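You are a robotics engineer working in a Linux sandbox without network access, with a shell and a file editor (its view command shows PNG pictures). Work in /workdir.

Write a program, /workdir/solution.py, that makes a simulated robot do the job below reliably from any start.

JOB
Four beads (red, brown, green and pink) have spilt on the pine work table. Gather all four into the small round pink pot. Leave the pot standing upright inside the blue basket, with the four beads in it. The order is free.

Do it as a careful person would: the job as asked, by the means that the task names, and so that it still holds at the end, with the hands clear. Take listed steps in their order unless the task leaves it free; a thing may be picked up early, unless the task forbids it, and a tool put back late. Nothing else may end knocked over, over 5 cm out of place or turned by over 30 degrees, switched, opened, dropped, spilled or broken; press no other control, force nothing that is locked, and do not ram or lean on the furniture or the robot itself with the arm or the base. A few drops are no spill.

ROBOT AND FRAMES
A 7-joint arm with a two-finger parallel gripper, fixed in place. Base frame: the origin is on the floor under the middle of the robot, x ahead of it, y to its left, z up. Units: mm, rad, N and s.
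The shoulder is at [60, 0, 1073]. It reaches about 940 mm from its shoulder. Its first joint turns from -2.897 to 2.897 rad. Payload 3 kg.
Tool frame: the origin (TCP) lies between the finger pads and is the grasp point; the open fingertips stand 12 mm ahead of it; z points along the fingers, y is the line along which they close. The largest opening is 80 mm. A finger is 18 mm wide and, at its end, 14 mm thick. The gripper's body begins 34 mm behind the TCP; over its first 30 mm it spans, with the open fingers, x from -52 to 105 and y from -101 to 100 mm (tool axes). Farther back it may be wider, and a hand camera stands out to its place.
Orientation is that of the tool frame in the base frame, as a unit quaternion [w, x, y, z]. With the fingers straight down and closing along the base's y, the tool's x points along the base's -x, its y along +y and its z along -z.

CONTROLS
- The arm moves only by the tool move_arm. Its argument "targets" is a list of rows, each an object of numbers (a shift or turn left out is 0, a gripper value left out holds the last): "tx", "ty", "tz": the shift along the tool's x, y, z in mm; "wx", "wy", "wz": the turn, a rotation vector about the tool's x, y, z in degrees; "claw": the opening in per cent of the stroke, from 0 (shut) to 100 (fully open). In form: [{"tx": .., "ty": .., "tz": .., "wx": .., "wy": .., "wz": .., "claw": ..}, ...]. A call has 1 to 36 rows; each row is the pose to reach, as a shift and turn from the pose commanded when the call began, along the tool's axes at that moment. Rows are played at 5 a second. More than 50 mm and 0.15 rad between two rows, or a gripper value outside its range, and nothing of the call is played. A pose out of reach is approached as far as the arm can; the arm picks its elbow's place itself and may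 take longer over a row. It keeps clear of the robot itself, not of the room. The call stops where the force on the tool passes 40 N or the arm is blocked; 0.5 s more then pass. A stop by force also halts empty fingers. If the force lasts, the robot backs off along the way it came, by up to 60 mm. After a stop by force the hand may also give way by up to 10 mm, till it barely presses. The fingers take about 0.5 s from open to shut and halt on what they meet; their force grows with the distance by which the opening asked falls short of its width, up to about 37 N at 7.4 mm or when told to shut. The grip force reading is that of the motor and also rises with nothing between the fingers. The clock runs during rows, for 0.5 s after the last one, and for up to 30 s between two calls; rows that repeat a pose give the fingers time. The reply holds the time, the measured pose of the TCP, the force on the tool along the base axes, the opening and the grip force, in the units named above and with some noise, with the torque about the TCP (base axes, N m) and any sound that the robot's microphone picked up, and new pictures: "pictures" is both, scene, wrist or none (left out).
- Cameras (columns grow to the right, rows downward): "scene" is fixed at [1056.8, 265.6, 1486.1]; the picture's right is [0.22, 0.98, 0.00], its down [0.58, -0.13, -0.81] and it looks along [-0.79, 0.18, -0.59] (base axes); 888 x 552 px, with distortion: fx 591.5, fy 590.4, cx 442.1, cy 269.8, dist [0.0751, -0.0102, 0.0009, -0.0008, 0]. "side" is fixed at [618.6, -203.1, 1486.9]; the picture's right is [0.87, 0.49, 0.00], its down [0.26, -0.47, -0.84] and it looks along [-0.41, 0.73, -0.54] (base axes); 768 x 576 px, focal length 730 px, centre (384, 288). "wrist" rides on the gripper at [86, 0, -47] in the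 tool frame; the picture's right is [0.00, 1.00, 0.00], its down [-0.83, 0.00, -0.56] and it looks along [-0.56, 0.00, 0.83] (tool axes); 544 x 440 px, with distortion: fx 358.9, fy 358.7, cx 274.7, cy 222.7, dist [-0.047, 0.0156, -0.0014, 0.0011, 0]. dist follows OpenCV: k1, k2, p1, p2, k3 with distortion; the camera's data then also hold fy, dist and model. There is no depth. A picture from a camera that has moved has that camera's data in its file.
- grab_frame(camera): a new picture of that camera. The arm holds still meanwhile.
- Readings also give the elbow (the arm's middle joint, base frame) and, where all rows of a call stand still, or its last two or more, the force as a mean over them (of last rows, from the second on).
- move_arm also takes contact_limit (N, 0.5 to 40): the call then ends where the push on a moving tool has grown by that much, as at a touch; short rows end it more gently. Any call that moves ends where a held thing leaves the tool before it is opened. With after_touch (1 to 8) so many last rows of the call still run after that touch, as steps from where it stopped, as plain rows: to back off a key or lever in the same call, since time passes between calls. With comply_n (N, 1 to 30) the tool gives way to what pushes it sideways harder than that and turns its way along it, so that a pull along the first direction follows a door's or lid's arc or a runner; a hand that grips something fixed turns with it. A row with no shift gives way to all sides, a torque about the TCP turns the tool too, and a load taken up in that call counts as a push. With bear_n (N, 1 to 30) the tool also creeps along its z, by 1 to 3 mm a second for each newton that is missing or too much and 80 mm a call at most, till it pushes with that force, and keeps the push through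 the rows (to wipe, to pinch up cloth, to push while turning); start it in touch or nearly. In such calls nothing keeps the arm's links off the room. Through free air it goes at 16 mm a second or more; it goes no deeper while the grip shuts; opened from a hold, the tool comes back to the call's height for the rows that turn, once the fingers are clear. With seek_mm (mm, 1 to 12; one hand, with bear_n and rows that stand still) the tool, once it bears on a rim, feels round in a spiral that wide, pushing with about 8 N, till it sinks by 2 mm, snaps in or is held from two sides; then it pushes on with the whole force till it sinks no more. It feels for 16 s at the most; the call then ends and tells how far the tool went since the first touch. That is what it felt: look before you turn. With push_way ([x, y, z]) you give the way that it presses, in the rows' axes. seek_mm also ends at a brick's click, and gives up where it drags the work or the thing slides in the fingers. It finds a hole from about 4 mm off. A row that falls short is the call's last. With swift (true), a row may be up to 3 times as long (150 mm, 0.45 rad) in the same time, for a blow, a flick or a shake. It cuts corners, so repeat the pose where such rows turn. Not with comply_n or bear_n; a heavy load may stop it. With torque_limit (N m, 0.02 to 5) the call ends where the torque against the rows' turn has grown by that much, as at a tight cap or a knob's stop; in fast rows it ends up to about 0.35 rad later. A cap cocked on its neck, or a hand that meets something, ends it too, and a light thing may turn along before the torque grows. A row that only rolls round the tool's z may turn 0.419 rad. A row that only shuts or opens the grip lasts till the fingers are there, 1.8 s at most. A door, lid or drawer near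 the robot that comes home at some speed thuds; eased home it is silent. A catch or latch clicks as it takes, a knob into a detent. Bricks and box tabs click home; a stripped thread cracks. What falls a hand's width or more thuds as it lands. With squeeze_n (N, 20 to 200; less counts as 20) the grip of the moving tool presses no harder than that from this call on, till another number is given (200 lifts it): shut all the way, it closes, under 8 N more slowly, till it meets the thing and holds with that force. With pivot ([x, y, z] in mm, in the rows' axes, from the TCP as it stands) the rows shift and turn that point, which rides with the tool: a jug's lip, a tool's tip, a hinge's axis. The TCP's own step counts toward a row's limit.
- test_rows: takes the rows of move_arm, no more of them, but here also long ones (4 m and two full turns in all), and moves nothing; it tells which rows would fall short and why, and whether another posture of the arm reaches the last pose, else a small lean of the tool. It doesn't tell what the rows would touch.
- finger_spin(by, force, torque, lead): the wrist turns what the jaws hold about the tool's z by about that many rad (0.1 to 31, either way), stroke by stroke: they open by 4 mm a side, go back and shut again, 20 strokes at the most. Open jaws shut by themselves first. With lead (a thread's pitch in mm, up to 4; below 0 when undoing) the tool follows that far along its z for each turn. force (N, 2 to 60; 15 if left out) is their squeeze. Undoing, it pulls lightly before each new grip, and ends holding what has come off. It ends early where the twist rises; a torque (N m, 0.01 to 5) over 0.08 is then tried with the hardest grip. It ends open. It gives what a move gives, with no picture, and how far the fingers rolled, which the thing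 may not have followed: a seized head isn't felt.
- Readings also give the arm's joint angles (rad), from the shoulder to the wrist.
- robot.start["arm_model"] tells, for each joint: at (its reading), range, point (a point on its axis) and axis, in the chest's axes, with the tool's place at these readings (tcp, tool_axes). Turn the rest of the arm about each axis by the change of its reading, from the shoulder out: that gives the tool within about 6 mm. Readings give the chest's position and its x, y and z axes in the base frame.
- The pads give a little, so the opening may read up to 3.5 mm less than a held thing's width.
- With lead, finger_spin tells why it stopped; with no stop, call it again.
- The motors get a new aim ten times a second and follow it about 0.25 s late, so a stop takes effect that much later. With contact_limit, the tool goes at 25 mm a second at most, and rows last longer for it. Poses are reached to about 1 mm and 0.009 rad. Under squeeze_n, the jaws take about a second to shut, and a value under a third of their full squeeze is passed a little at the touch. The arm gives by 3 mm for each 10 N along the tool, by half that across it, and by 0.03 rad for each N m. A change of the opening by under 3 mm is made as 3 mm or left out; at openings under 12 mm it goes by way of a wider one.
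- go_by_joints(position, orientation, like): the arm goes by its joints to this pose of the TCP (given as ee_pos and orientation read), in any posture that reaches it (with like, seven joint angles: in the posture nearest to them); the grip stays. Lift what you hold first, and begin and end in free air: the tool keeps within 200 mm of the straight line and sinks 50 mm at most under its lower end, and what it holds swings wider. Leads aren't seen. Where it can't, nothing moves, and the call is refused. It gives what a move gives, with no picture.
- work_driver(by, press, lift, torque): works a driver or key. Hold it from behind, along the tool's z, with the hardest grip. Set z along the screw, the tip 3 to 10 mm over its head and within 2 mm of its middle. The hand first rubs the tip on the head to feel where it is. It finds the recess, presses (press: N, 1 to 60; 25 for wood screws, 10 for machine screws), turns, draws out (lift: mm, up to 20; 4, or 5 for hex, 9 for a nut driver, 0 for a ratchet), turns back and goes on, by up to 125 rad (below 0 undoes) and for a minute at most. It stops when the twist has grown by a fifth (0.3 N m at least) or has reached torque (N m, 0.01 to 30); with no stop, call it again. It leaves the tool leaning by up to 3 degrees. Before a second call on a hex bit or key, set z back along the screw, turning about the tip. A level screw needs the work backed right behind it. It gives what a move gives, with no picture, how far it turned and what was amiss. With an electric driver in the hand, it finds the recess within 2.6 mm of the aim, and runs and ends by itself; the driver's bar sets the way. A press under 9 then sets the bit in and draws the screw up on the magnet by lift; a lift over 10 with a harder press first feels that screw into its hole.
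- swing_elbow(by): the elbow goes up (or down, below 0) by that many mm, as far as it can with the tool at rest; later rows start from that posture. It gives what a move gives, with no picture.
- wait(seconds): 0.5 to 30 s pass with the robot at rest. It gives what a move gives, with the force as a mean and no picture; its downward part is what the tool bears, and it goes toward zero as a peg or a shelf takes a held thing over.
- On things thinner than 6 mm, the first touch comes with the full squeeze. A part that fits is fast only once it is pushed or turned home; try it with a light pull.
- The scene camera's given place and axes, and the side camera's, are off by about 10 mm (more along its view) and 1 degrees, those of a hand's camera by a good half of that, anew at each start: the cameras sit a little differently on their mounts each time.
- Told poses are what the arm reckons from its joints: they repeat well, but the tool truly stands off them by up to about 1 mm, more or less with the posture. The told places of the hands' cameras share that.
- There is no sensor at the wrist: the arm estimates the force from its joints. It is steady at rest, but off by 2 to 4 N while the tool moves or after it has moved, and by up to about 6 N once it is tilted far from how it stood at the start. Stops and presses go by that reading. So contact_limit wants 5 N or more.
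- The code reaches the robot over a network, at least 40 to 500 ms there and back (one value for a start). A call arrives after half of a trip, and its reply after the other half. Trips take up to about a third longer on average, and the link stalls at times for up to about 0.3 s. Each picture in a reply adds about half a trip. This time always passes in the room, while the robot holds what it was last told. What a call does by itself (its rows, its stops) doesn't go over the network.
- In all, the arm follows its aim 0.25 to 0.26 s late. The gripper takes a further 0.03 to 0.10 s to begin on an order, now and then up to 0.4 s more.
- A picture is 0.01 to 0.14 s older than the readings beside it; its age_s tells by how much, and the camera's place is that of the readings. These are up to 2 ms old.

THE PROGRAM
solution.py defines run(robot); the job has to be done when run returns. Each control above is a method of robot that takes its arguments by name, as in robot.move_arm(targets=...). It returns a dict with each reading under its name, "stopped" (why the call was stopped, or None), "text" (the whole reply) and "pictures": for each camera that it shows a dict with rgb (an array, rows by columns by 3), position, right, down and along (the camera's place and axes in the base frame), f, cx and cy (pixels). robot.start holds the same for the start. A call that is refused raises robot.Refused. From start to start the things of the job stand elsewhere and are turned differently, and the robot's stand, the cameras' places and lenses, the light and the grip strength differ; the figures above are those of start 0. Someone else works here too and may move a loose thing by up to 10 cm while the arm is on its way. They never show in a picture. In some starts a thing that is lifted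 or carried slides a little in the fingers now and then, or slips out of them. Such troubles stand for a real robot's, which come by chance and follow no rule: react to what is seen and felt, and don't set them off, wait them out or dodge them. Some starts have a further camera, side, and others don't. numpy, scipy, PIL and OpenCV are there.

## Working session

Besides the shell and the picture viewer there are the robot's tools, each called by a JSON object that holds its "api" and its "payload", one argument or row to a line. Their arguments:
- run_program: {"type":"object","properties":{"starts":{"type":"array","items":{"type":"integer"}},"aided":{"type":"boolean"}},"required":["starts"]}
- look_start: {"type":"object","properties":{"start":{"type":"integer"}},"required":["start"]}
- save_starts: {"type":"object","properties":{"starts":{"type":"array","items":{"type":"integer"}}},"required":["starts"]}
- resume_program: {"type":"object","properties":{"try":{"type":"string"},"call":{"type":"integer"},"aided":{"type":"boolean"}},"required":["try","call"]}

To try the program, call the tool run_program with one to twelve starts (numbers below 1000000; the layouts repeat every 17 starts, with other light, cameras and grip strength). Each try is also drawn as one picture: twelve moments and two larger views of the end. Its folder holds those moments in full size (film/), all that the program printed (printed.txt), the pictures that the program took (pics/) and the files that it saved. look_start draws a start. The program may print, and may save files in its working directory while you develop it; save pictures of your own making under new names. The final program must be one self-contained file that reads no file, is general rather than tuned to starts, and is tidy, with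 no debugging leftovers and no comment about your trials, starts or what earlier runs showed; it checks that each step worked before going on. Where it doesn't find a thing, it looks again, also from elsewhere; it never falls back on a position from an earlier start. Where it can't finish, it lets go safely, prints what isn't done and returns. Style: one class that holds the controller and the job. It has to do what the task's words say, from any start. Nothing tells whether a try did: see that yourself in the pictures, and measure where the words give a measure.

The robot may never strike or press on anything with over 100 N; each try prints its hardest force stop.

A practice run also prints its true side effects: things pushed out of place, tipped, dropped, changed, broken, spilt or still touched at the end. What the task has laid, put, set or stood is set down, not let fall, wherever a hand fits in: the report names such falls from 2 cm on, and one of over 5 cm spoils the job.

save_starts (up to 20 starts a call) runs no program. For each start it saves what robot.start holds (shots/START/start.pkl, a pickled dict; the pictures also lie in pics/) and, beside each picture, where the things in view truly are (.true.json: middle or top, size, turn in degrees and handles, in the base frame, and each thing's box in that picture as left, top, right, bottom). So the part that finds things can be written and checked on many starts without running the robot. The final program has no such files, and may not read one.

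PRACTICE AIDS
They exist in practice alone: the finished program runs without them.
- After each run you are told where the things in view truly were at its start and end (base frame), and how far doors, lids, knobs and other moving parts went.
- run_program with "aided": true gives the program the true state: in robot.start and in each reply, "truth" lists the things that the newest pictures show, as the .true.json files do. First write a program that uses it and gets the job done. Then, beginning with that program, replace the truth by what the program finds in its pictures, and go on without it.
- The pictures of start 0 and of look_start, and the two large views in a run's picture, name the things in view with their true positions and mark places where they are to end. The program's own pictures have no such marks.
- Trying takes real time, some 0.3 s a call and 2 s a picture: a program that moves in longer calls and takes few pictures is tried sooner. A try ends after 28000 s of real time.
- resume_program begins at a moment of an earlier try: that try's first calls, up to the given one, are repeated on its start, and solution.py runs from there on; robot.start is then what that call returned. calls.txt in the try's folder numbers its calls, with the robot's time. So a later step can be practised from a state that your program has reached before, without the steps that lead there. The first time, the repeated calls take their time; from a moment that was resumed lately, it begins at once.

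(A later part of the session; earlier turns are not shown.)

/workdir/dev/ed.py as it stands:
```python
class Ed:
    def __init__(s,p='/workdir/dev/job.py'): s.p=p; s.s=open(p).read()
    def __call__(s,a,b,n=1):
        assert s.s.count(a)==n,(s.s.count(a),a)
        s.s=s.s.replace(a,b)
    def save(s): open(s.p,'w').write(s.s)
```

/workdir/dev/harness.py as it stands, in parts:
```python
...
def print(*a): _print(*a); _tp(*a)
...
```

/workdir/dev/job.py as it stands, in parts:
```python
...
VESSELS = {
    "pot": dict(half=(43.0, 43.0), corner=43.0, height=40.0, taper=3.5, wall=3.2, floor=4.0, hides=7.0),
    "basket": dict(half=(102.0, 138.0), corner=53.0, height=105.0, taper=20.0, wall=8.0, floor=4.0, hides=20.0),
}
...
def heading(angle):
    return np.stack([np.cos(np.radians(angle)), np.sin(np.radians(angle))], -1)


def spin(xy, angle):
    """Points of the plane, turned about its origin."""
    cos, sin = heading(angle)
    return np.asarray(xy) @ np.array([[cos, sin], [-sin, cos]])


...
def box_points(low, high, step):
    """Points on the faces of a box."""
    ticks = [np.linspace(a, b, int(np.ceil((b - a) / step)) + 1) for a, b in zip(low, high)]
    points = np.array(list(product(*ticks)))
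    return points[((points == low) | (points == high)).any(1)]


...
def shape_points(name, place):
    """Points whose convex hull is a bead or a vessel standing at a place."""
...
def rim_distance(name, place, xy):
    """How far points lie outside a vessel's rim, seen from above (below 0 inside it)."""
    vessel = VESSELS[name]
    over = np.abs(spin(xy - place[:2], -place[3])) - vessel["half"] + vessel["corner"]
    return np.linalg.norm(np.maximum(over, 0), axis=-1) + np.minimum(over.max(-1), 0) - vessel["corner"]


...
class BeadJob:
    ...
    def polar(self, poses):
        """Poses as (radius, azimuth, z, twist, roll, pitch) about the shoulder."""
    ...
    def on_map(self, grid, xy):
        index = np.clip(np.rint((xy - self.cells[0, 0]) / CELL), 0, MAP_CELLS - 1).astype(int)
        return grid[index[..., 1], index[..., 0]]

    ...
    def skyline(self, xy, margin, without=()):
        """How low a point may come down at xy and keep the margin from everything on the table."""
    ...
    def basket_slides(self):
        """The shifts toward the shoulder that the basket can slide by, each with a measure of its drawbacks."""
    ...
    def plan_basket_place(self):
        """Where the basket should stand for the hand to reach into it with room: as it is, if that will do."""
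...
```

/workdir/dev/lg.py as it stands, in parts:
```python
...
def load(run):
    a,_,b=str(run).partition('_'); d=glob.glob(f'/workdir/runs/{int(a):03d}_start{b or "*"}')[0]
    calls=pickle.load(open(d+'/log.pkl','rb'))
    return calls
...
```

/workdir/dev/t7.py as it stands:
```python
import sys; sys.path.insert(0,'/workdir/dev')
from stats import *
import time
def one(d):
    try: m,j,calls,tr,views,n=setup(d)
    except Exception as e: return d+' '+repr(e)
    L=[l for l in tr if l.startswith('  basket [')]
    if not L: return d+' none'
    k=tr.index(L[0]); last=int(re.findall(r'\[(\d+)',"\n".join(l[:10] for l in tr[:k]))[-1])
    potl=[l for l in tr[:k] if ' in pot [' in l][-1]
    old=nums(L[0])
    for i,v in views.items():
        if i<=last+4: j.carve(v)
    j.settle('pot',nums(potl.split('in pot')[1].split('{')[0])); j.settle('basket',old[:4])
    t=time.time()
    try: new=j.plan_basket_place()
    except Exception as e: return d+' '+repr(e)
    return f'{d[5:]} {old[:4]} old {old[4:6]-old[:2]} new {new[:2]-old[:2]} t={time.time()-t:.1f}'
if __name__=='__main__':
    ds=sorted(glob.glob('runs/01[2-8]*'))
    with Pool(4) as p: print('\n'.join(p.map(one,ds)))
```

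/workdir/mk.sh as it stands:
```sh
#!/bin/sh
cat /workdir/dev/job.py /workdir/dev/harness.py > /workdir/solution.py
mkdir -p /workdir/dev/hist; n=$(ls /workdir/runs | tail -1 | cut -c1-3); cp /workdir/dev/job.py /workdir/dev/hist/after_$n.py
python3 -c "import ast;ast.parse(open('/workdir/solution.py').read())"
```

{"api": "resume_program", "payload": {
  "try": "020_start69",
  "call": 66
}}

```text
start 69: the program ran to its end; ended at 324 s after 86 calls; force stops 0; side effects: none; picture: runs/023_start69/film.png
truly, at the start (base frame, mm): big bead middle [702.0, 506.0, 768.0], turned 39.0 degrees; bead pot middle [477.0, 448.0, 780.0], turned 124.0 degrees; big bead middle [681.0, 415.0, 768.0], turned 24.0 degrees; big bead middle [260.0, 519.0, 768.0], turned -64.0 degrees; big bead middle [481.0, 260.0, 768.0], turned -107.0 degrees; blue basket top [228.0, 726.0, 764.0], turned -24.0 degrees
truly, at the end (base frame, mm): big bead middle [475.0, 424.0, 772.0], turned 51.0 degrees; bead pot middle [477.0, 448.0, 780.0], turned 124.0 degrees; big bead middle [499.0, 464.0, 773.0], turned 133.0 degrees; big bead middle [260.0, 519.0, 768.0], turned -64.0 degrees; big bead middle [481.0, 260.0, 768.0], turned -107.0 degrees; blue basket top [228.0, 727.0, 764.0], turned -24.0 degrees; plastic basket middle [228.0, 727.0, 812.0], turned -24.0 degrees; card box middle [460.0, 580.0, 770.0], turned -52.0 degrees; black charger middle [578.0, 573.0, 771.0], turned -70.0 degrees; cleaning bowl middle [-120.0, 902.0, 891.0], turned -90.0 degrees; bubble blower toy middle [581.0, 733.0, 776.0], turned 80.0 degrees; orange toy trigger middle [575.0, 713.0, 775.0], slid to -0.0 (shut 0.0, open 5.0); large cable plug middle [497.0, 867.0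, 763.0], turned -5.0 degrees
truly, parts that move: orange toy trigger slides from 0 (shut) to 5 (open) mm: -0 at the start, -0 to -0 on the way, -0 at the end; red stapler arm turns from 0 (shut) to 6 (open) degrees: -0 at the start, -0 to -0 on the way, -0 at the end; grey remote mode button slides from 0 (shut) to 2 (open) mm: -0 at the start, -0 to -0 on the way, -0 at the end; grey remote swing button slides from 0 (shut) to 2 (open) mm: -0 at the start, -0 to -0 on the way, -0 at the end; grey remote timer button slides from 0 (shut) to 2 (open) mm: -0 at the start, -0 to -0 on the way, -0 at the end
corner -45 24 free tip z 852.6 [0.6, -0.5, 1.7]
corner -45 18 free tip z 852.0 [1.8, 0.5, 1.2]
corner -45 13 touch tip z 865.0 [0.9, -0.7, 1.3]
corner -22 24 free tip z 852.8 [1.6, -1.1, 1.6]
corner -22 18 free tip z 852.0 [1.6, -0.6, 1.9]
corner -22 13 free tip z 852.0 [1.3, 0.5, 1.2]
corner -22 8 free tip z 852.4 [-0.9, -0.1, 1.9]
corner -22 4 touch tip z 865.1 [0.8, -2.4, 1.4]
side 0 24 free tip z 852.1 [2.6, -0.6, 1.6]
side 0 18 free tip z 852.5 [0.8, -2.3, 1.4]
side 0 13 free tip z 852.4 [0.4, -0.4, 0.8]
side 0 8 free tip z 851.8 [0.2, -0.5, -0.4]
side 0 4 free tip z 852.0 [-0.4, -1.8, 3.0]
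side 0 0 free tip z 851.4 [1.4, 0.8, 2.4]
side 0 -3 touch tip z 865.4 [0.1, -1.6, 1.2]
end -90 24 free tip z 851.9 [2.0, 0.4, 1.3]
end -90 18 free tip z 852.7 [1.1, -0.6, 0.9]
end -90 13 free tip z 852.0 [1.4, 0.6, 3.3]
end -90 8 free tip z 852.4 [-0.6, -1.7, 2.1]
end -90 4 touch tip z 864.1 [1.2, -2.1, 0.8]
```

```bash
cd /workdir && python3 - <<'E'
import sys; sys.path.insert(0,'dev')
from ed import Ed
rep=Ed()
rep('''    vessel, outside = VESSELS[name], rim_distance(name, place, xy)
    inside = -outside - vessel["wall"] - margin
    wall = np.maximum(vessel["height"] * (1 - inside / vessel["taper"]), vessel["floor"])
    top = place[2] + np.where(inside < 0, vessel["height"] + margin, wall)
    return np.where(outside > margin, -np.inf, top)
''','''    vessel, outside = VESSELS[name], rim_distance(name, place, xy)
    inside = -outside - vessel["wall"] - margin
    wall = np.maximum(vessel["height"] * (1 - inside / vessel["taper"]), vessel["floor"])
    top = place[2] + np.where(inside < 0, vessel["height"] + margin, wall)
    if name == "basket":  # from outside, keep clear of its whole bounding box
        outside = (np.abs(spin(xy - place[:2], -place[3])) - vessel["half"]).max(-1)
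    return np.where(outside > margin, -np.inf, top)
''')
rep('''box_points((-46, -46, -200), (46, 46, -105), 23.0),
''','''box_points((-46, -46, -200), (46, 46, -105), 23.0),
    box_points((-30, -100, -145), (30, -46, -103), 15.0),
''')
a=rep.s.index('    def basket_slides(self):'); b=rep.s.index('    def plan_basket_place(self):')
rep.s=rep.s[:a]+'''    def basket_slides(self):
        """The shifts toward the shoulder that the basket can slide by, each with a measure of its drawbacks."""
        basket, vessel = self.places["basket"], VESSELS["basket"]
        half = np.array(vessel["half"])
        grid = box_points(-np.append(half, 0), np.append(half, 0), 5.0)[:, :2]
        underside = basket[2] + vessel["height"] * np.maximum(1 - (half - np.abs(grid)).min(1) / vessel["taper"], 0)
        foot = np.split(shape_points("basket", basket), 2)[1][:, :2]
        overhang_now = min(self.on_map(self.edge_room, foot).min(), 0)
        yield np.zeros(2), 0.0
        for turn in (0, 15, -15, 30, -30, 45, -45):
            way, grazes = heading(self.polar([*basket, 0, 0])[1] + 180 + turn), False
            for length in range(10, 260, 10):
                xy = basket[:2] + spin(grid, basket[3]) + length * way
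                ahead = rim_distance("basket", basket, xy) > vessel["hides"] + 6
                near, deep = ((self.skyline(xy[ahead], margin, ("basket",)) > underside[ahead] + 12).any()
                              for margin in (6.0, -6.0))
                overhang = overhang_now - self.on_map(self.edge_room, foot + length * way).min()
                if deep or overhang > 25:
                    break
                grazes |= near
                yield length * way, 3.5 + 0.01 * length + 0.1 * max(overhang, 0) + 15.0 * grazes

'''+rep.s[b:]
rep.save()
E
awk 'length>120{print FILENAME": "FNR": "length}' dev/job.py
sed -i "s#ds=sorted(glob.glob('runs/01\[2-8\]\*'))#ds=sorted(glob.glob('runs/013*')+glob.glob('runs/01[89]*'))#; s/Pool(4)/Pool(2)/" dev/t7.py; time python3 dev/t7.py
```

```text
013_start40 [178.8 896.9 760.9 -30.3] old [ -21.  -158.6] new [ -21.  -158.6] t=1.8
013_start45 [296.2 827.3 759.9 143.8] old [-56.5 -94.3] new [ -30.2 -105.8] t=1.7
013_start46 [215.9 892.9 760.  177.5] old [ -20.6 -118.3] new [ -20.6 -118.2] t=1.8
013_start47 [276.5 634.1 759.5  -8.1] old [0. 0.] new [0. 0.] t=1.7
013_start48 [203.7 702.2 760.7 172.1] old [0. 0.] new [0. 0.] t=1.7
013_start49 [174.9 748.9 760.3 -56.5] old [  4.3 -39.8] new [  4.4 -39.8] t=1.6
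013_start51 [ 40.9 871.6 759.7   0.1] old [ 22.4 -76.8] new [  1.8 -80. ] t=1.8
013_start55 [284.3 781.6 759.7  14.7] old [0. 0.] new [0. 0.] t=1.8
013_start58 [343.5 848.2 760.3   1.3] old [ -6.1 -99.8] new [ -6.1 -99.8] t=1.7
013_start67 [245.4 676.6 760.1 187.2] old [0. 0.] new [0. 0.] t=1.6
018_start18 [224.9 724.9 760.1 -24.2] old [0. 0.] new [0. 0.] t=1.7
018_start23 [180.5 898.6 760.2 -31.4] old [0. 0.] new [ -21.2 -158.6] t=1.8
018_start29 [216.3 892.7 760.4 176.4] old [ -20.7 -118.2] new [ -20.7 -118.2] t=1.7
018_start31 [203.2 706.7 759.8  -8.9] old [0. 0.] new [0. 0.] t=1.6
019_start23 [179.9 899.  760.3 -31.2] old [ -21.2 -158.6] new [ -21.1 -158.6] t=1.8
019_start68 [ 40.4 871.  760.   -0.5] old [  1.8 -80. ] new [  1.8 -80. ] t=1.8
019_start74 [179.6 897.  760.1 -31.5] old [ -21.1 -158.6] new [ -21.1 -158.6] t=1.7
019_start75 [343.6 849.2 760.2 183.4] old [-31.6 -94.9] new [-31.7 -94.9] t=1.9
019_start76 [ 32.3 778.  760.4  99.4] old [0. 0.] new [0. 0.] t=1.7
019_start79 [294.5 826.4 760.1 144.1] old [ -30.  -105.8] new [ -30.  -105.8] t=1.7
019_start80 [217.1 894.6 761.   -1.2] old [ -22.5 -128. ] new [ -22.5 -128. ] t=1.5
019_start83 [175.9 747.5 759.9 122.3] old [  4.4 -39.8] new [  4.3 -39.8] t=1.8
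real	2m10.497s
user	4m1.300s
sys	0m1.848s
```

```bash
cd /workdir && ./mk.sh
```

```text
(no output)
```

{"api": "run_program", "payload": {
  "starts": [69,81,82,85,86,91,92,96,97,98,99,100]
}}

```text
start 69: the program ran to its end; ended at 306 s after 132 calls; force stops 0; side effects: none; picture: runs/024_start69/film.png
truly, at the start (base frame, mm): big bead middle [702.0, 506.0, 768.0], turned 39.0 degrees; bead pot middle [477.0, 448.0, 780.0], turned 124.0 degrees; big bead middle [681.0, 415.0, 768.0], turned 24.0 degrees; big bead middle [260.0, 519.0, 768.0], turned -64.0 degrees; big bead middle [481.0, 260.0, 768.0], turned -107.0 degrees; blue basket top [228.0, 726.0, 764.0], turned -24.0 degrees
truly, at the end (base frame, mm): big bead middle [258.0, 745.0, 776.0], turned 76.0 degrees; bead pot middle [245.0, 760.0, 784.0], turned 156.0 degrees; big bead middle [231.0, 772.0, 777.0], turned 171.0 degrees; big bead middle [250.0, 776.0, 776.0], turned -37.0 degrees; big bead middle [243.0, 757.0, 776.0], turned -13.0 degrees; blue basket top [228.0, 726.0, 764.0], turned -24.0 degrees; plastic basket middle [228.0, 726.0, 812.0], turned -24.0 degrees; cleaning bowl middle [-120.0, 902.0, 891.0], turned -90.0 degrees; small cable plug middle [457.0, 924.0, 763.0], turned 50.0 degrees; charging cable middle [458.0, 917.0, 762.0]; large cable plug middle [497.0, 867.0, 763.0], turned -5.0 degrees; card box middle [460.0, 580.0, 770.0], turned -52.0 degrees; bubble blower toy middle [581.0, 733.0, 776.0], turned 80.0 degrees; orange toy trigger middle [575.0, 713.0, 775.0], slid to -0.0 (shut 0.0, open 5.0)
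truly, parts that move: orange toy trigger slides from 0 (shut) to 5 (open) mm: -0 at the start, -0 to -0 on the way, -0 at the end; red stapler arm turns from 0 (shut) to 6 (open) degrees: -0 at the start, -0 to -0 on the way, -0 at the end; grey remote mode button slides from 0 (shut) to 2 (open) mm: -0 at the start, -0 to -0 on the way, -0 at the end; grey remote swing button slides from 0 (shut) to 2 (open) mm: -0 at the start, -0 to -0 on the way, -0 at the end; grey remote timer button slides from 0 (shut) to 2 (open) mm: -0 at the start, -0 to -0 on the way, -0 at the end
Done: the pot is in the basket with its four beads.

start 81: the program ran to its end; ended at 274 s after 137 calls; force stops 0; side effects: none; picture: runs/024_start81/film.png
truly, at the start (base frame, mm): big bead middle [686.0, 307.0, 768.0], turned -147.0 degrees; bead pot middle [562.0, 414.0, 780.0], turned 97.0 degrees; big bead middle [755.0, 435.0, 768.0], turned 29.0 degrees; big bead middle [310.0, 310.0, 768.0], turned -53.0 degrees; big bead middle [477.0, 312.0, 768.0], turned 32.0 degrees; blue basket top [279.0, 632.0, 764.0], turned -8.0 degrees; card box middle [460.0, 580.0, 770.0], turned -52.0 degrees; plastic basket middle [279.0, 632.0, 812.0], turned -8.0 degrees; black charger middle [578.0, 573.0, 771.0], turned -70.0 degrees
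truly, at the end (base frame, mm): big bead middle [272.0, 680.0, 777.0], turned 151.0 degrees; bead pot middle [285.0, 666.0, 784.0], turned 85.0 degrees; big bead middle [299.0, 659.0, 776.0], turned 34.0 degrees; big bead middle [269.0, 660.0, 776.0], turned -11.0 degrees; big bead middle [293.0, 678.0, 776.0], turned -52.0 degrees; blue basket top [279.0, 632.0, 764.0], turned -8.0 degrees; plastic basket middle [279.0, 632.0, 812.0], turned -8.0 degrees; card box middle [460.0, 580.0, 770.0], turned -52.0 degrees; bubble blower toy middle [581.0, 733.0, 776.0], turned 80.0 degrees; large cable plug middle [497.0, 867.0, 763.0], turned -5.0 degrees; orange toy trigger middle [575.0, 713.0, 775.0], slid to -0.0 (shut 0.0, open 5.0); charging cable middle [458.0, 917.0, 762.0]; small cable plug middle [457.0, 924.0, 763.0], turned 50.0 degrees; black charger middle [578.0, 573.0, 771.0], turned -70.0 degrees; cleaning bowl middle [-120.0, 902.0, 891.0], turned -90.0 degrees
truly, parts that move: orange toy trigger slides from 0 (shut) to 5 (open) mm: -0 at the start, -0 to -0 on the way, -0 at the end; red stapler arm turns from 0 (shut) to 6 (open) degrees: -0 at the start, -0 to -0 on the way, -0 at the end; grey remote swing button slides from 0 (shut) to 2 (open) mm: -0 at the start, -0 to -0 on the way, -0 at the end; grey remote mode button slides from 0 (shut) to 2 (open) mm: -0 at the start, -0 to -0 on the way, -0 at the end; grey remote timer button slides from 0 (shut) to 2 (open) mm: -0 at the start, -0 to -0 on the way, -0 at the end
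Done: the pot is in the basket with its four beads.

start 82: the program ran to its end; ended at 273 s after 125 calls; force stops 0; side effects: none; picture: runs/024_start82/film.png
truly, at the start (base frame, mm): big bead middle [432.0, 326.0, 768.0], turned 171.0 degrees; bead pot middle [601.0, 326.0, 780.0], turned 90.0 degrees; big bead middle [680.0, 274.0, 768.0], turned -69.0 degrees; big bead middle [510.0, 278.0, 768.0], turned -123.0 degrees; big bead middle [195.0, 264.0, 768.0], turned 18.0 degrees; blue basket top [202.0, 705.0, 764.0], turned -8.0 degrees; card box middle [460.0, 580.0, 770.0], turned -52.0 degrees
truly, at the end (base frame, mm): big bead middle [181.0, 730.0, 777.0], turned -46.0 degrees; bead pot middle [201.0, 745.0, 784.0], turned -176.0 degrees; big bead middle [211.0, 739.0, 776.0], turned 161.0 degrees; big bead middle [198.0, 764.0, 776.0], turned -90.0 degrees; big bead middle [188.0, 748.0, 776.0], turned 93.0 degrees; blue basket top [202.0, 705.0, 764.0], turned -8.0 degrees; plastic basket middle [202.0, 705.0, 812.0], turned -8.0 degrees; cleaning bowl middle [-120.0, 902.0, 891.0], turned -90.0 degrees; card box middle [460.0, 580.0, 770.0], turned -52.0 degrees; small cable plug middle [457.0, 924.0, 763.0], turned 50.0 degrees; charging cable middle [458.0, 917.0, 762.0]; large cable plug middle [497.0, 867.0, 763.0], turned -5.0 degrees
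truly, parts that move: orange toy trigger slides from 0 (shut) to 5 (open) mm: -0 at the start, -0 to -0 on the way, -0 at the end; red stapler arm turns from 0 (shut) to 6 (open) degrees: -0 at the start, -0 to -0 on the way, -0 at the end; grey remote mode button slides from 0 (shut) to 2 (open) mm: -0 at the start, -0 to -0 on the way, -0 at the end; grey remote swing button slides from 0 (shut) to 2 (open) mm: -0 at the start, -0 to -0 on the way, -0 at the end
Done: the pot is in the basket with its four beads.

start 85: the program ran to its end; ended at 465 s after 188 calls; force stops 0; side effects: none; picture: runs/024_start85/film.png
truly, at the start (base frame, mm): big bead middle [392.0, 363.0, 768.0], turned 20.0 degrees; bead pot middle [233.0, 494.0, 780.0], turned -36.0 degrees; big bead middle [631.0, 569.0, 768.0], turned 14.0 degrees; big bead middle [136.0, 509.0, 768.0], turned -140.0 degrees; big bead middle [188.0, 362.0, 768.0], turned -166.0 degrees; blue basket top [42.0, 873.0, 764.0], turned 0.0 degrees
truly, at the end (base frame, mm): big bead middle [57.0, 899.0, 776.0], turned 63.0 degrees; bead pot middle [49.0, 909.0, 784.0], turned -28.0 degrees; big bead middle [41.0, 888.0, 777.0], turned -128.0 degrees; big bead middle [38.0, 918.0, 776.0], turned -150.0 degrees; big bead middle [59.0, 918.0, 776.0], turned 146.0 degrees; blue basket top [47.0, 869.0, 764.0], turned -1.0 degrees; plastic basket middle [47.0, 869.0, 812.0], turned -1.0 degrees; small cable plug middle [257.0, 1024.0, 763.0], turned 50.0 degrees; charging cable middle [258.0, 1017.0, 762.0]; large cable plug middle [297.0, 967.0, 763.0], turned -5.0 degrees; card box middle [260.0, 680.0, 770.0], turned -52.0 degrees; bubble blower toy middle [381.0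, 833.0, 776.0], turned 80.0 degrees; cleaning bowl middle [-320.0, 1002.0, 891.0], turned -90.0 degrees; orange toy trigger middle [375.0, 813.0, 775.0], slid to -0.0 (shut 0.0, open 5.0)
truly, parts that move: orange toy trigger slides from 0 (shut) to 5 (open) mm: -0 at the start, -0 to -0 on the way, -0 at the end; grey remote mode button slides from 0 (shut) to 2 (open) mm: -0 at the start, -0 to -0 on the way, -0 at the end; grey remote swing button slides from 0 (shut) to 2 (open) mm: -0 at the start, -0 to -0 on the way, -0 at the end; red stapler arm turns from 0 (shut) to 6 (open) degrees: -0 at the start, -0 to -0 on the way, -0 at the end; grey remote timer button slides from 0 (shut) to 2 (open) mm: -0 at the start, -0 to -0 on the way, -0 at the end
Setback: the brown bead slipped out of the fingers.
Setback: the brown bead slipped out of the fingers.
Done: the pot is in the basket with its four beads.

start 86: the program ran to its end; ended at 301 s after 128 calls; force stops 0; side effects: none; picture: runs/024_start86/film.png
truly, at the start (base frame, mm): big bead middle [702.0, 506.0, 768.0], turned 39.0 degrees; bead pot middle [477.0, 448.0, 780.0], turned 124.0 degrees; big bead middle [681.0, 415.0, 768.0], turned 24.0 degrees; big bead middle [260.0, 519.0, 768.0], turned -64.0 degrees; big bead middle [481.0, 260.0, 768.0], turned -107.0 degrees; blue basket top [228.0, 726.0, 764.0], turned -24.0 degrees; card box middle [460.0, 580.0, 770.0], turned -52.0 degrees; black charger middle [578.0, 573.0, 771.0], turned -70.0 degrees
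truly, at the end (base frame, mm): big bead middle [245.0, 742.0, 776.0], turned 64.0 degrees; bead pot middle [243.0, 762.0, 784.0], turned 136.0 degrees; big bead middle [256.0, 780.0, 777.0], turned 168.0 degrees; big bead middle [228.0, 765.0, 776.0], turned -139.0 degrees; big bead middle [256.0, 758.0, 776.0], turned -27.0 degrees; blue basket top [228.0, 726.0, 764.0], turned -24.0 degrees; plastic basket middle [228.0, 726.0, 812.0], turned -24.0 degrees; cleaning bowl middle [-120.0, 902.0, 891.0], turned -90.0 degrees; small cable plug middle [457.0, 924.0, 763.0], turned 50.0 degrees; charging cable middle [458.0, 917.0, 762.0]; large cable plug middle [497.0, 867.0, 763.0], turned -5.0 degrees; card box middle [460.0, 580.0, 770.0], turned -52.0 degrees; bubble blower toy middle [581.0, 733.0, 776.0], turned 80.0 degrees; orange toy trigger middle [575.0, 713.0, 775.0], slid to -0.0 (shut 0.0, open 5.0)
truly, parts that move: orange toy trigger slides from 0 (shut) to 5 (open) mm: -0 at the start, -0 to -0 on the way, -0 at the end; red stapler arm turns from 0 (shut) to 6 (open) degrees: -0 at the start, -0 to -0 on the way, -0 at the end; grey remote mode button slides from 0 (shut) to 2 (open) mm: -0 at the start, -0 to -0 on the way, -0 at the end; grey remote swing button slides from 0 (shut) to 2 (open) mm: -0 at the start, -0 to -0 on the way, -0 at the end; grey remote timer button slides from 0 (shut) to 2 (open) mm: -0 at the start, -0 to -0 on the way, -0 at the end
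Done: the pot is in the basket with its four beads.

start 91: the program ran to its end; ended at 425 s after 167 calls; force stops 0; side effects: none; picture: runs/024_start91/film.png
truly, at the start (base frame, mm): big bead middle [672.0, 459.0, 768.0], turned 40.0 degrees; bead pot middle [562.0, 372.0, 780.0], turned 133.0 degrees; big bead middle [359.0, 362.0, 768.0], turned -4.0 degrees; big bead middle [327.0, 499.0, 768.0], turned -66.0 degrees; big bead middle [458.0, 493.0, 768.0], turned 85.0 degrees; card box middle [410.0, 630.0, 770.0], turned -52.0 degrees; black charger middle [528.0, 623.0, 771.0], turned -70.0 degrees
truly, at the end (base frame, mm): big bead middle [185.0, 862.0, 776.0], turned -129.0 degrees; bead pot middle [160.0, 859.0, 784.0], turned 106.0 degrees; big bead middle [140.0, 850.0, 777.0], turned 117.0 degrees; big bead middle [152.0, 873.0, 777.0], turned 100.0 degrees; big bead middle [183.0, 843.0, 777.0], turned -69.0 degrees; blue basket top [183.0, 895.0, 764.0], turned -31.0 degrees; plastic basket middle [183.0, 895.0, 812.0], turned -31.0 degrees; cleaning bowl middle [-170.0, 952.0, 891.0], turned -90.0 degrees; small cable plug middle [407.0, 974.0, 763.0], turned 50.0 degrees; charging cable middle [408.0, 967.0, 762.0]; large cable plug middle [447.0, 917.0, 763.0], turned -5.0 degrees; card box middle [410.0, 630.0, 770.0], turned -52.0 degrees; bubble blower toy middle [531.0, 783.0, 776.0], turned 80.0 degrees; orange toy trigger middle [525.0, 763.0, 775.0], slid to -0.0 (shut 0.0, open 5.0)
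truly, parts that move: orange toy trigger slides from 0 (shut) to 5 (open) mm: -0 at the start, -0 to -0 on the way, -0 at the end; red stapler arm turns from 0 (shut) to 6 (open) degrees: -0 at the start, -0 to -0 on the way, -0 at the end; grey remote mode button slides from 0 (shut) to 2 (open) mm: -0 at the start, -0 to -0 on the way, -0 at the end; grey remote swing button slides from 0 (shut) to 2 (open) mm: -0 at the start, -0 to -0 on the way, -0 at the end; grey remote power button slides from 0 (shut) to 2 (open) mm: -0 at the start, -0 to -0 on the way, -0 at the end; grey remote timer button slides from 0 (shut) to 2 (open) mm: -0 at the start, -0 to -0 on the way, -0 at the end; blue pencil case lid turns from 0 (shut) to 170 (open) degrees: -0 at the start, -0 to -0 on the way, -0 at the end
Done: the pot is in the basket with its four beads.

start 92: the program ran to its end; ended at 333 s after 155 calls; force stops 0; side effects: none; picture: runs/024_start92/film.png
truly, at the start (base frame, mm): big bead middle [607.0, 435.0, 768.0], turned -108.0 degrees; bead pot middle [747.0, 442.0, 780.0], turned 139.0 degrees; big bead middle [696.0, 329.0, 768.0], turned 29.0 degrees; big bead middle [614.0, 312.0, 768.0], turned -34.0 degrees; big bead middle [305.0, 333.0, 768.0], turned -5.0 degrees; blue basket top [343.0, 850.0, 764.0], turned 4.0 degrees; card box middle [510.0, 580.0, 770.0], turned -52.0 degrees; black charger middle [628.0, 573.0, 771.0], turned -70.0 degrees
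truly, at the end (base frame, mm): big bead middle [380.0, 820.0, 777.0], turned -41.0 degrees; bead pot middle [354.0, 810.0, 784.0], turned 125.0 degrees; big bead middle [355.0, 795.0, 777.0], turned 136.0 degrees; big bead middle [341.0, 813.0, 776.0], turned -58.0 degrees; big bead middle [362.0, 816.0, 776.0], turned -14.0 degrees; blue basket top [348.0, 848.0, 764.0], turned 3.0 degrees; plastic basket middle [348.0, 848.0, 812.0], turned 3.0 degrees; small cable plug middle [507.0, 924.0, 763.0], turned 50.0 degrees; charging cable middle [508.0, 917.0, 762.0]; large cable plug middle [547.0, 867.0, 763.0], turned -5.0 degrees; card box middle [510.0, 580.0, 770.0], turned -52.0 degrees; bubble blower toy middle [631.0, 733.0, 776.0], turned 80.0 degrees; orange toy trigger middle [625.0, 713.0, 775.0], slid to -0.0 (shut 0.0, open 5.0); black charger middle [628.0, 573.0, 771.0], turned -70.0 degrees; cleaning bowl middle [-70.0, 902.0, 891.0], turned -90.0 degrees
truly, parts that move: orange toy trigger slides from 0 (shut) to 5 (open) mm: -0 at the start, -0 to -0 on the way, -0 at the end; red stapler arm turns from 0 (shut) to 6 (open) degrees: -0 at the start, -0 to -0 on the way, -0 at the end; grey remote mode button slides from 0 (shut) to 2 (open) mm: -0 at the start, -0 to -0 on the way, -0 at the end; grey remote swing button slides from 0 (shut) to 2 (open) mm: -0 at the start, -0 to -0 on the way, -0 at the end; blue pencil case lid turns from 0 (shut) to 170 (open) degrees: -0 at the start, -0 to -0 on the way, -0 at the end
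Done: the pot is in the basket with its four beads.

start 96: the program ran to its end; ended at 363 s after 158 calls; force stops 0; side effects: none; picture: runs/024_start96/film.png
truly, at the start (base frame, mm): big bead middle [656.0, 418.0, 768.0], turned -110.0 degrees; bead pot middle [519.0, 376.0, 780.0], turned -24.0 degrees; big bead middle [489.0, 502.0, 768.0], turned -171.0 degrees; big bead middle [316.0, 347.0, 768.0], turned -162.0 degrees; big bead middle [331.0, 486.0, 768.0], turned -2.0 degrees; blue basket top [297.0, 828.0, 764.0], turned 144.0 degrees
truly, at the end (base frame, mm): big bead middle [276.0, 778.0, 776.0], turned 176.0 degrees; bead pot middle [273.0, 791.0, 784.0], turned -94.0 degrees; big bead middle [265.0, 803.0, 776.0], turned -62.0 degrees; big bead middle [284.0, 796.0, 776.0], turned 175.0 degrees; big bead middle [257.0, 781.0, 776.0], turned -93.0 degrees; blue basket top [299.0, 825.0, 764.0], turned 144.0 degrees; plastic basket middle [299.0, 825.0, 812.0], turned 144.0 degrees; cleaning bowl middle [-70.0, 902.0, 891.0], turned -90.0 degrees; small cable plug middle [507.0, 924.0, 763.0], turned 50.0 degrees; charging cable middle [508.0, 917.0, 762.0]; large cable plug middle [547.0, 867.0, 763.0], turned -5.0 degrees; card box middle [510.0, 580.0, 770.0], turned -52.0 degrees; bubble blower toy middle [631.0, 733.0, 776.0], turned 80.0 degrees; orange toy trigger middle [625.0, 713.0, 775.0], slid to -0.0 (shut 0.0, open 5.0)
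truly, parts that move: orange toy trigger slides from 0 (shut) to 5 (open) mm: -0 at the start, -0 to -0 on the way, -0 at the end; red stapler arm turns from 0 (shut) to 6 (open) degrees: -0 at the start, -0 to -0 on the way, -0 at the end; grey remote mode button slides from 0 (shut) to 2 (open) mm: -0 at the start, -0 to -0 on the way, -0 at the end; grey remote swing button slides from 0 (shut) to 2 (open) mm: -0 at the start, -0 to -0 on the way, -0 at the end
Done: the pot is in the basket with its four beads.

start 97: the program ran to its end; ended at 398 s after 164 calls; force stops 0; side effects: none; picture: runs/024_start97/film.png
truly, at the start (base frame, mm): big bead middle [408.0, 466.0, 768.0], turned 12.0 degrees; bead pot middle [512.0, 435.0, 780.0], turned -4.0 degrees; big bead middle [742.0, 344.0, 768.0], turned 149.0 degrees; big bead middle [175.0, 493.0, 768.0], turned -76.0 degrees; big bead middle [227.0, 458.0, 768.0], turned 46.0 degrees; blue basket top [217.0, 893.0, 764.0], turned 179.0 degrees
truly, at the end (base frame, mm): big bead middle [211.0, 950.0, 777.0], turned 52.0 degrees; bead pot middle [217.0, 931.0, 784.0], turned 68.0 degrees; big bead middle [224.0, 920.0, 776.0], turned 85.0 degrees; big bead middle [203.0, 926.0, 776.0], turned 30.0 degrees; big bead middle [227.0, 939.0, 776.0], turned 140.0 degrees; blue basket top [222.0, 890.0, 764.0], turned 177.0 degrees; plastic basket middle [222.0, 890.0, 812.0], turned 177.0 degrees; cleaning bowl middle [-120.0, 902.0, 891.0], turned -90.0 degrees; small cable plug middle [457.0, 924.0, 763.0], turned 50.0 degrees; charging cable middle [458.0, 917.0, 762.0]; large cable plug middle [497.0, 867.0, 763.0], turned -5.0 degrees
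truly, parts that move: orange toy trigger slides from 0 (shut) to 5 (open) mm: -0 at the start, -0 to -0 on the way, -0 at the end; red stapler arm turns from 0 (shut) to 6 (open) degrees: -0 at the start, -0 to -0 on the way, -0 at the end; grey remote power button slides from 0 (shut) to 2 (open) mm: -0 at the start, -0 to -0 on the way, -0 at the end; grey remote mode button slides from 0 (shut) to 2 (open) mm: -0 at the start, -0 to -0 on the way, -0 at the end; grey remote swing button slides from 0 (shut) to 2 (open) mm: -0 at the start, -0 to -0 on the way, -0 at the end; blue pencil case lid turns from 0 (shut) to 170 (open) degrees: -0 at the start, -0 to -0 on the way, -0 at the end
Done: the pot is in the basket with its four beads.

start 98: the program ran to its end; ended at 266 s after 124 calls; force stops 0; side effects: none; picture: runs/024_start98/film.png
truly, at the start (base frame, mm): big bead middle [686.0, 307.0, 768.0], turned -147.0 degrees; bead pot middle [562.0, 414.0, 780.0], turned 97.0 degrees; big bead middle [755.0, 435.0, 768.0], turned 29.0 degrees; big bead middle [310.0, 310.0, 768.0], turned -53.0 degrees; big bead middle [477.0, 312.0, 768.0], turned 32.0 degrees; blue basket top [279.0, 632.0, 764.0], turned -8.0 degrees; card box middle [460.0, 580.0, 770.0], turned -52.0 degrees
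truly, at the end (base frame, mm): big bead middle [272.0, 670.0, 776.0], turned -90.0 degrees; bead pot middle [283.0, 674.0, 784.0], turned 127.0 degrees; big bead middle [295.0, 681.0, 776.0], turned 54.0 degrees; big bead middle [291.0, 663.0, 776.0], turned -102.0 degrees; big bead middle [279.0, 691.0, 776.0], turned 43.0 degrees; blue basket top [279.0, 632.0, 764.0], turned -8.0 degrees; plastic basket middle [279.0, 632.0, 812.0], turned -8.0 degrees; card box middle [460.0, 580.0, 770.0], turned -52.0 degrees; bubble blower toy middle [581.0, 733.0, 776.0], turned 80.0 degrees; large cable plug middle [497.0, 867.0, 763.0], turned -5.0 degrees; charging cable middle [458.0, 917.0, 762.0]; small cable plug middle [457.0, 924.0, 763.0], turned 50.0 degrees; orange toy trigger middle [575.0, 713.0, 775.0], slid to -0.0 (shut 0.0, open 5.0); black charger middle [578.0, 573.0, 771.0], turned -70.0 degrees; cleaning bowl middle [-120.0, 902.0, 891.0], turned -90.0 degrees
truly, parts that move: orange toy trigger slides from 0 (shut) to 5 (open) mm: -0 at the start, -0 to -0 on the way, -0 at the end; red stapler arm turns from 0 (shut) to 6 (open) degrees: -0 at the start, -0 to -0 on the way, -0 at the end; grey remote mode button slides from 0 (shut) to 2 (open) mm: -0 at the start, -0 to -0 on the way, -0 at the end; grey remote swing button slides from 0 (shut) to 2 (open) mm: -0 at the start, -0 to -0 on the way, -0 at the end; grey remote timer button slides from 0 (shut) to 2 (open) mm: -0 at the start, -0 to -0 on the way, -0 at the end
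Done: the pot is in the basket with its four beads.

start 99: the program ran to its end; ended at 302 s after 132 calls; force stops 0; side effects: none; picture: runs/024_start99/film.png
truly, at the start (base frame, mm): big bead middle [432.0, 326.0, 768.0], turned 171.0 degrees; bead pot middle [601.0, 326.0, 780.0], turned 90.0 degrees; big bead middle [680.0, 274.0, 768.0], turned -69.0 degrees; big bead middle [510.0, 278.0, 768.0], turned -123.0 degrees; big bead middle [195.0, 264.0, 768.0], turned 18.0 degrees; blue basket top [202.0, 705.0, 764.0], turned -8.0 degrees
truly, at the end (base frame, mm): big bead middle [184.0, 676.0, 776.0], turned 152.0 degrees; bead pot middle [196.0, 663.0, 784.0], turned 104.0 degrees; big bead middle [197.0, 652.0, 776.0], turned 102.0 degrees; big bead middle [205.0, 672.0, 776.0], turned -150.0 degrees; big bead middle [180.0, 656.0, 776.0], turned 103.0 degrees; blue basket top [202.0, 705.0, 764.0], turned -8.0 degrees; plastic basket middle [202.0, 705.0, 812.0], turned -8.0 degrees; cleaning bowl middle [-120.0, 902.0, 891.0], turned -90.0 degrees; card box middle [460.0, 580.0, 770.0], turned -52.0 degrees
truly, parts that move: blue pencil case lid turns from 0 (shut) to 170 (open) degrees: -0 at the start, -0 to -0 on the way, -0 at the end; orange toy trigger slides from 0 (shut) to 5 (open) mm: -0 at the start, -0 to -0 on the way, -0 at the end; red stapler arm turns from 0 (shut) to 6 (open) degrees: -0 at the start, -0 to -0 on the way, -0 at the end
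Done: the pot is in the basket with its four beads.

start 100: the program ran to its end; ended at 351 s after 157 calls; force stops 0; side effects: none; picture: runs/024_start100/film.png
truly, at the start (base frame, mm): big bead middle [573.0, 371.0, 768.0], turned 126.0 degrees; bead pot middle [195.0, 434.0, 780.0], turned -127.0 degrees; big bead middle [458.0, 300.0, 768.0], turned -3.0 degrees; big bead middle [495.0, 275.0, 768.0], turned 154.0 degrees; big bead middle [331.0, 340.0, 768.0], turned 148.0 degrees; blue basket top [178.0, 749.0, 764.0], turned -56.0 degrees; card box middle [410.0, 580.0, 770.0], turned -52.0 degrees; black charger middle [528.0, 573.0, 771.0], turned -70.0 degrees
truly, at the end (base frame, mm): big bead middle [160.0, 751.0, 777.0], turned 6.0 degrees; bead pot middle [158.0, 724.0, 784.0], turned 129.0 degrees; big bead middle [146.0, 715.0, 776.0], turned 92.0 degrees; big bead middle [171.0, 721.0, 776.0], turned 26.0 degrees; big bead middle [147.0, 735.0, 776.0], turned 38.0 degrees; blue basket top [185.0, 753.0, 764.0], turned -56.0 degrees; plastic basket middle [185.0, 753.0, 812.0], turned -56.0 degrees; card box middle [410.0, 580.0, 770.0], turned -52.0 degrees; cleaning bowl middle [-170.0, 902.0, 891.0], turned -90.0 degrees; small cable plug middle [407.0, 924.0, 763.0], turned 50.0 degrees; charging cable middle [408.0, 917.0, 762.0]; large cable plug middle [447.0, 867.0, 763.0], turned -5.0 degrees; bubble blower toy middle [531.0, 733.0, 776.0], turned 80.0 degrees
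truly, parts that move: orange toy trigger slides from 0 (shut) to 5 (open) mm: -0 at the start, -0 to -0 on the way, -0 at the end; red stapler arm turns from 0 (shut) to 6 (open) degrees: -0 at the start, -0 to -0 on the way, -0 at the end; grey remote swing button slides from 0 (shut) to 2 (open) mm: -0 at the start, -0 to -0 on the way, -0 at the end; grey remote mode button slides from 0 (shut) to 2 (open) mm: -0 at the start, -0 to -0 on the way, -0 at the end
Done: the pot is in the basket with its four beads.
```

```bash
cd /workdir && grep -B3 -A5 SHORT runs/024_start81/trace.txt | cut -c1-260; python3 dev/lg.py 24_81 95 110 | cut -c1-170
```

```text
  [82] in pot [561.4 414.1 760.    0. ] {'green': array([-12.7,  -8.3]), 'red': array([-20.7,  18. ]), 'brown': array([12.4,  0.4])}
  [91 t=188.9] take pink [ 476.9  311.5  774.3 -149.7   -0.4   -0.2] 17.9 [476.3 311.7 760.    0. ]
  [98] let_go [561.5 429.3 794.8  90.    0.2  -0.2]
   SHORT call 100 out of reach, approached as far as the arm can: row 3 (row 3: joint 1 at its end (1 is at the shoulder); short by 5.0 mm and 0.052 rad)
  [101] in pot [561.3 414.4 760.    0. ] {'green': array([-12.8,  -7.8]), 'red': array([-20.8,  17.9]), 'pink': array([ 1.5, 12.8]), 'brown': array([11.9, -1.9])}
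   SHORT call 102 out of reach, approached as far as the arm can: row 3 (row 3: joint 1 at its end (1 is at the shoulder); short by 18.0 mm and 0.035 rad)
   SHORT call 104 out of reach, approached as far as the arm can: row 3 (row 3: joint 1 at its end (1 is at the shoulder); short by 23.0 mm and 0.07 rad)
  basket [276.6 631.4 760.   -8.8] -> [276.6 631.4 760.   -8.8]
  [116] in pot [561.2 414.3 760.    0. ] {'green': array([-13. ,  -8.9]), 'red': array([-21.,  18.]), 'pink': array([-1.4, 14.4]), 'brown': array([12.3,  0.4])}
  [123 t=242.3] take pot [564.  373.8 789.9 180.   -5.2  19.8] 4.5 [561.5 414.  760.    0. ]
  [132] let_go [276.3 626.3 792.6 171.1  -5.1  20.1]
  [135] in pot [283.5 665.7 764.    0. ] {'green': array([-16.1,  -6.5]), 'red': array([-12.2,  13.7]), 'pink': array([ 8.4, 10. ]), 'brown': array([13.5, -6.6])}
95 grab_frame taken
96 move_arm 7 {'contact_limit': 8} 201.0 [560.5 429.4 797.8] [90.   0.2  0.2] w 17.9 gf 42.5 F [ 0.7 -2.4 -0.4] 
97 move_arm 4 {'contact_limit': 8} 202.3 [560.6 429.6 794.9] [90.   0.2  0.3] w 17.9 gf 42.4 F [-0.9  0.1  0.6] 
98 move_arm 3 {} 203.7 [561.5 429.3 794.8] [90.   0.2 -0.2] w 23.0 gf 0.2 F [-1.2 -1.6 -1.7] 
99 move_arm 5 {} 205.3 [560.5 429.3 839.7] [90.   0.2 -0.3] w 23.0 gf 0.0 F [-1.8 -0.1 -1.1] 
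100 move_arm 13 {} 206.5 [561.2 431.1 849.8] [89.5 -0.2  1.2] w 23.0 gf 0.0 F [ 0.9  0.3 -0.5] 
101 grab_frame taken
102 move_arm 13 {} 208.3 [560.2 431.8 861.3] [89.5 -0.1  1.5] w 23.0 gf 0.2 F [-0.7 -0.4 -0.4] 
103 grab_frame taken
104 move_arm 13 {} 209.9 [559.9 431.8 879.3] [89.5 -0.1  1.5] w 23.0 gf 0.1 F [-2.2 -1.7 -1.2] 
105 grab_frame taken
106 move_arm 13 {} 213.6 [ 366.2  241.3 1051.5] [83.9  0.  15.1] w 23.0 gf 0.1 F [-0.8  0.1 -0.2] 
107 grab_frame taken
108 move_arm 14 {} 217.4 [ 270.   335.6 1052.1] [144.6   0.   25.7] w 23.0 gf 0.1 F [-0.5 -2.1  0.3] 
109 move_arm 14 {} 220.8 [ 157.5  388.2 1052.9] [-159.7   -0.5   34.9] w 23.0 gf 0.0 F [-1.1 -2.  -0.3] 
110 grab_frame taken
```

```bash
cd /workdir && python3 - <<'E'
import sys,glob; sys.path.insert(0,'dev')
from lg import *
np.set_printoptions(precision=2)
calls=load('24_81')
print([ (round(a['at'],2) if isinstance(a,dict) else a) for a in calls[0][2]['arm_model']['range']])
for i,c in enumerate(calls):
    if c[0]=='move_arm' and 76<=i<=114: print(i,np.array(c[2]['joint angles']),np.array(c[2]['elbow']).round(),np.array(c[2]['ee_pos']).round())
print(calls[100][2]['text'][:600])
for d in sorted(glob.glob('runs/019*')+glob.glob('runs/02[04]*')):
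    try: calls=pickle.load(open(d+'/log.pkl','rb'))
    except Exception: continue
    q=np.array([c[2]['joint angles'] for c in calls if 'joint angles' in c[2]]); e=np.array([c[2]['elbow'] for c in calls if 'elbow' in c[2]])
    print(d[5:],'q1',q[:,0].min(),q[:,0].max(),'q2',q[:,1].min(),q[:,1].max(),'q3',q[:,2].min(),q[:,2].max(),'elbow z min',e[:,2].min())
E
```

```text
[[-2.86234, 2.86234], [-1.72788, 1.72788], [-2.86234, 2.86234], [0.10472, 3.03687], [-2.86234, 2.86234], [-0.57596, 3.12414], [-3.64774, 2.07694]]
77 [ 2.86 -1.24 -1.96  1.77 -1.3   1.14 -2.31] [ 378.  -14. 1144.] [548. 406. 797.]
78 [ 2.86 -1.25 -1.97  1.77 -1.3   1.14 -2.3 ] [ 379.  -13. 1143.] [548. 406. 794.]
79 [ 2.86 -1.25 -1.97  1.77 -1.3   1.14 -2.3 ] [ 379.  -13. 1143.] [548. 406. 795.]
80 [ 2.83 -1.19 -1.9   1.79 -1.24  1.19 -2.31] [ 373.  -20. 1165.] [548. 406. 839.]
81 [ 2.6  -1.   -1.84  2.16 -1.76  0.81 -1.88] [ 339.  -75. 1226.] [530. 397. 900.]
83 [ 2.19 -0.86 -1.66  2.56 -1.85  0.75 -1.71] [ 268. -152. 1274.] [445. 296. 901.]
86 [ 2.19 -0.86 -1.66  2.56 -1.85  0.75 -1.71] [ 268. -152. 1274.] [445. 296. 901.]
87 [ 2.54 -1.04 -1.91  2.21 -1.29  1.01 -2.22] [ 340.  -98. 1209.] [477. 311. 816.]
89 [ 2.59 -1.09 -2.    2.18 -1.37  0.97 -2.2 ] [ 352.  -90. 1189.] [477. 312. 778.]
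90 [ 2.59 -1.1  -2.    2.18 -1.37  0.96 -2.21] [ 353.  -92. 1185.] [477. 312. 774.]
91 [ 2.59 -1.1  -2.    2.18 -1.37  0.96 -2.21] [ 353.  -92. 1185.] [477. 312. 774.]
93 [ 2.75 -1.05 -1.99  1.98 -1.19  1.02 -1.25] [ 357.  -40. 1202.] [520. 368. 822.]
94 [ 2.85 -1.44 -1.77  1.68 -1.47  1.36 -0.2 ] [ 385.  -11. 1097.] [561. 429. 821.]
96 [ 2.86 -1.54 -1.74  1.66 -1.55  1.41 -0.2 ] [ 386.  -10. 1069.] [560. 429. 798.]
97 [ 2.86 -1.54 -1.74  1.65 -1.55  1.4  -0.2 ] [ 386.  -10. 1067.] [561. 430. 795.]
98 [ 2.85 -1.55 -1.74  1.66 -1.56  1.4  -0.21] [ 386.  -11. 1066.] [562. 429. 795.]
99 [ 2.85 -1.45 -1.72  1.68 -1.46  1.4  -0.21] [ 385.  -13. 1100.] [560. 429. 840.]
100 [ 2.85 -1.51 -1.65  1.66 -1.52  1.51 -0.19] [ 386.  -10. 1086.] [561. 431. 850.]
102 [ 2.86 -1.59 -1.56  1.66 -1.59  1.61 -0.19] [ 386.   -9. 1068.] [560. 432. 861.]
104 [ 2.86 -1.49 -1.6   1.66 -1.5   1.57 -0.19] [ 386.   -9. 1095.] [560. 432. 879.]
106 [ 2.32 -1.32 -1.12  2.34 -1.04  1.96  0.15] [ 317. -168. 1185.] [ 366.  241. 1052.]
108 [ 2.65 -1.16 -1.1   2.43 -1.18  1.93 -0.54] [ 337.  -64. 1234.] [ 270.  336. 1052.]
109 [ 2.51 -0.86 -0.86  2.68 -1.28  1.38 -1.18] [ 262.  -71. 1319.] [ 158.  388. 1053.]
111 [ 2.18  0.28 -0.93  1.99 -0.2   0.59 -2.29] [  38.  147. 1364.] [ 266.  629. 1074.]
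time: 206.5
ee_pos: [561.2, 431.1, 849.8]
orientation: [-0.006, -0.704, 0.71, -0.009]
force: [0.9, 0.3, -0.5]
moment: [-0.08, 0.04, -0.31]
gripper_width: 23.0
gripper_force: 0.0
joint angles: [2.855, -1.51, -1.649, 1.662, -1.524, 1.508, -0.19]
elbow: [386.1, -9.8, 1085.9]
out of reach, approached as far as the arm can: row 3 (row 3: joint 1 at its end (1 is at the shoulder); short by 5.0 mm and 0.052 rad)
joints allow a turn about the tool's z of: [2.269, -3.316]
chest position: [-0.1, -0.1, 1073.0]
chest axes: [[1.0, 0.0, 0.0], [0.0, 1.0, 0.0], [0.0, 0.0, 1.0]]
019_start23 q1 0.59 2.501 q2 -0.618 1.241 q3 -1.597 0.499 elbow z min 1110.0
019_start68 q1 0.538 1.614 q2 -0.349 1.283 q3 -0.243 0.661 elbow z min 1087.0
019_start74 q1 0.559 2.468 q2 -0.532 1.218 q3 -1.607 0.52 elbow z min 1110.0
019_start75 q1 0.499 1.768 q2 -0.332 1.292 q3 -0.922 0.257 elbow z min 1085.1
019_start76 q1 0.789 1.646 q2 -0.579 1.232 q3 -0.777 0.497 elbow z min 1115.1
019_start79 q1 0.276 1.377 q2 -0.646 1.161 q3 -0.309 0.536 elbow z min 1126.0
019_start80 q1 0.511 1.777 q2 -0.351 1.196 q3 -0.738 0.264 elbow z min 1112.1
019_start83 q1 0.613 1.539 q2 -0.328 1.152 q3 -0.773 0.522 elbow z min 1126.9
020_start69 q1 0.115 1.232 q2 -0.454 1.292 q3 -0.166 0.716 elbow z min 1083.0
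020_start70 q1 0.389 1.545 q2 -0.328 1.264 q3 -0.733 0.489 elbow z min 1091.1
020_start71 q1 0.693 2.077 q2 -0.473 1.159 q3 -0.963 0.271 elbow z min 1123.8
020_start72 q1 0.346 1.585 q2 -0.349 1.347 q3 -0.932 0.339 elbow z min 1063.0
020_start73 q1 0.639 1.679 q2 -0.323 1.199 q3 -0.838 0.264 elbow z min 1111.0
020_start77 q1 0.824 2.438 q2 -0.579 1.34 q3 -1.272 0.108 elbow z min 1090.0
020_start78 q1 -1.058 0.805 q2 -0.34 0.995 q3 -0.857 0.92 elbow z min 1182.0
020_start84 q1 0.019 1.422 q2 -0.421 1.285 q3 -0.63 0.744 elbow z min 1087.1
024_start100 q1 0.079 1.377 q2 -0.344 1.166 q3 -0.325 0.782 elbow z min 1127.0
024_start69 q1 0.115 1.459 q2 -0.454 1.286 q3 -0.18 0.709 elbow z min 1085.1
024_start81 q1 0.614 2.861 q2 -1.588 1.293 q3 -2.04 0.216 elbow z min 1066.1
024_start82 q1 0.218 1.286 q2 -0.333 0.986 q3 -0.382 0.614 elbow z min 1187.1
024_start85 q1 0.674 1.623 q2 -0.609 1.255 q3 -0.593 0.517 elbow z min 1092.9
024_start86 q1 0.677 1.831 q2 -0.326 1.272 q3 -0.773 0.281 elbow z min 1086.7
024_start91 q1 0.635 2.45 q2 -0.326 1.312 q3 -1.405 0.255 elbow z min 1089.2
024_start92 q1 0.454 1.62 q2 -0.33 1.262 q3 -0.702 0.325 elbow z min 1091.0
024_start96 q1 0.588 1.585 q2 -0.363 1.159 q3 -0.705 0.41 elbow z min 1123.9
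024_start97 q1 0.567 2.103 q2 -0.564 1.194 q3 -1.103 0.044 elbow z min 1113.0
024_start98 q1 0.407 1.747 q2 -0.417 1.265 q3 -0.749 0.557 elbow z min 1090.1
024_start99 q1 0.058 1.236 q2 -0.344 1.018 q3 -0.463 0.764 elbow z min 1175.9
```

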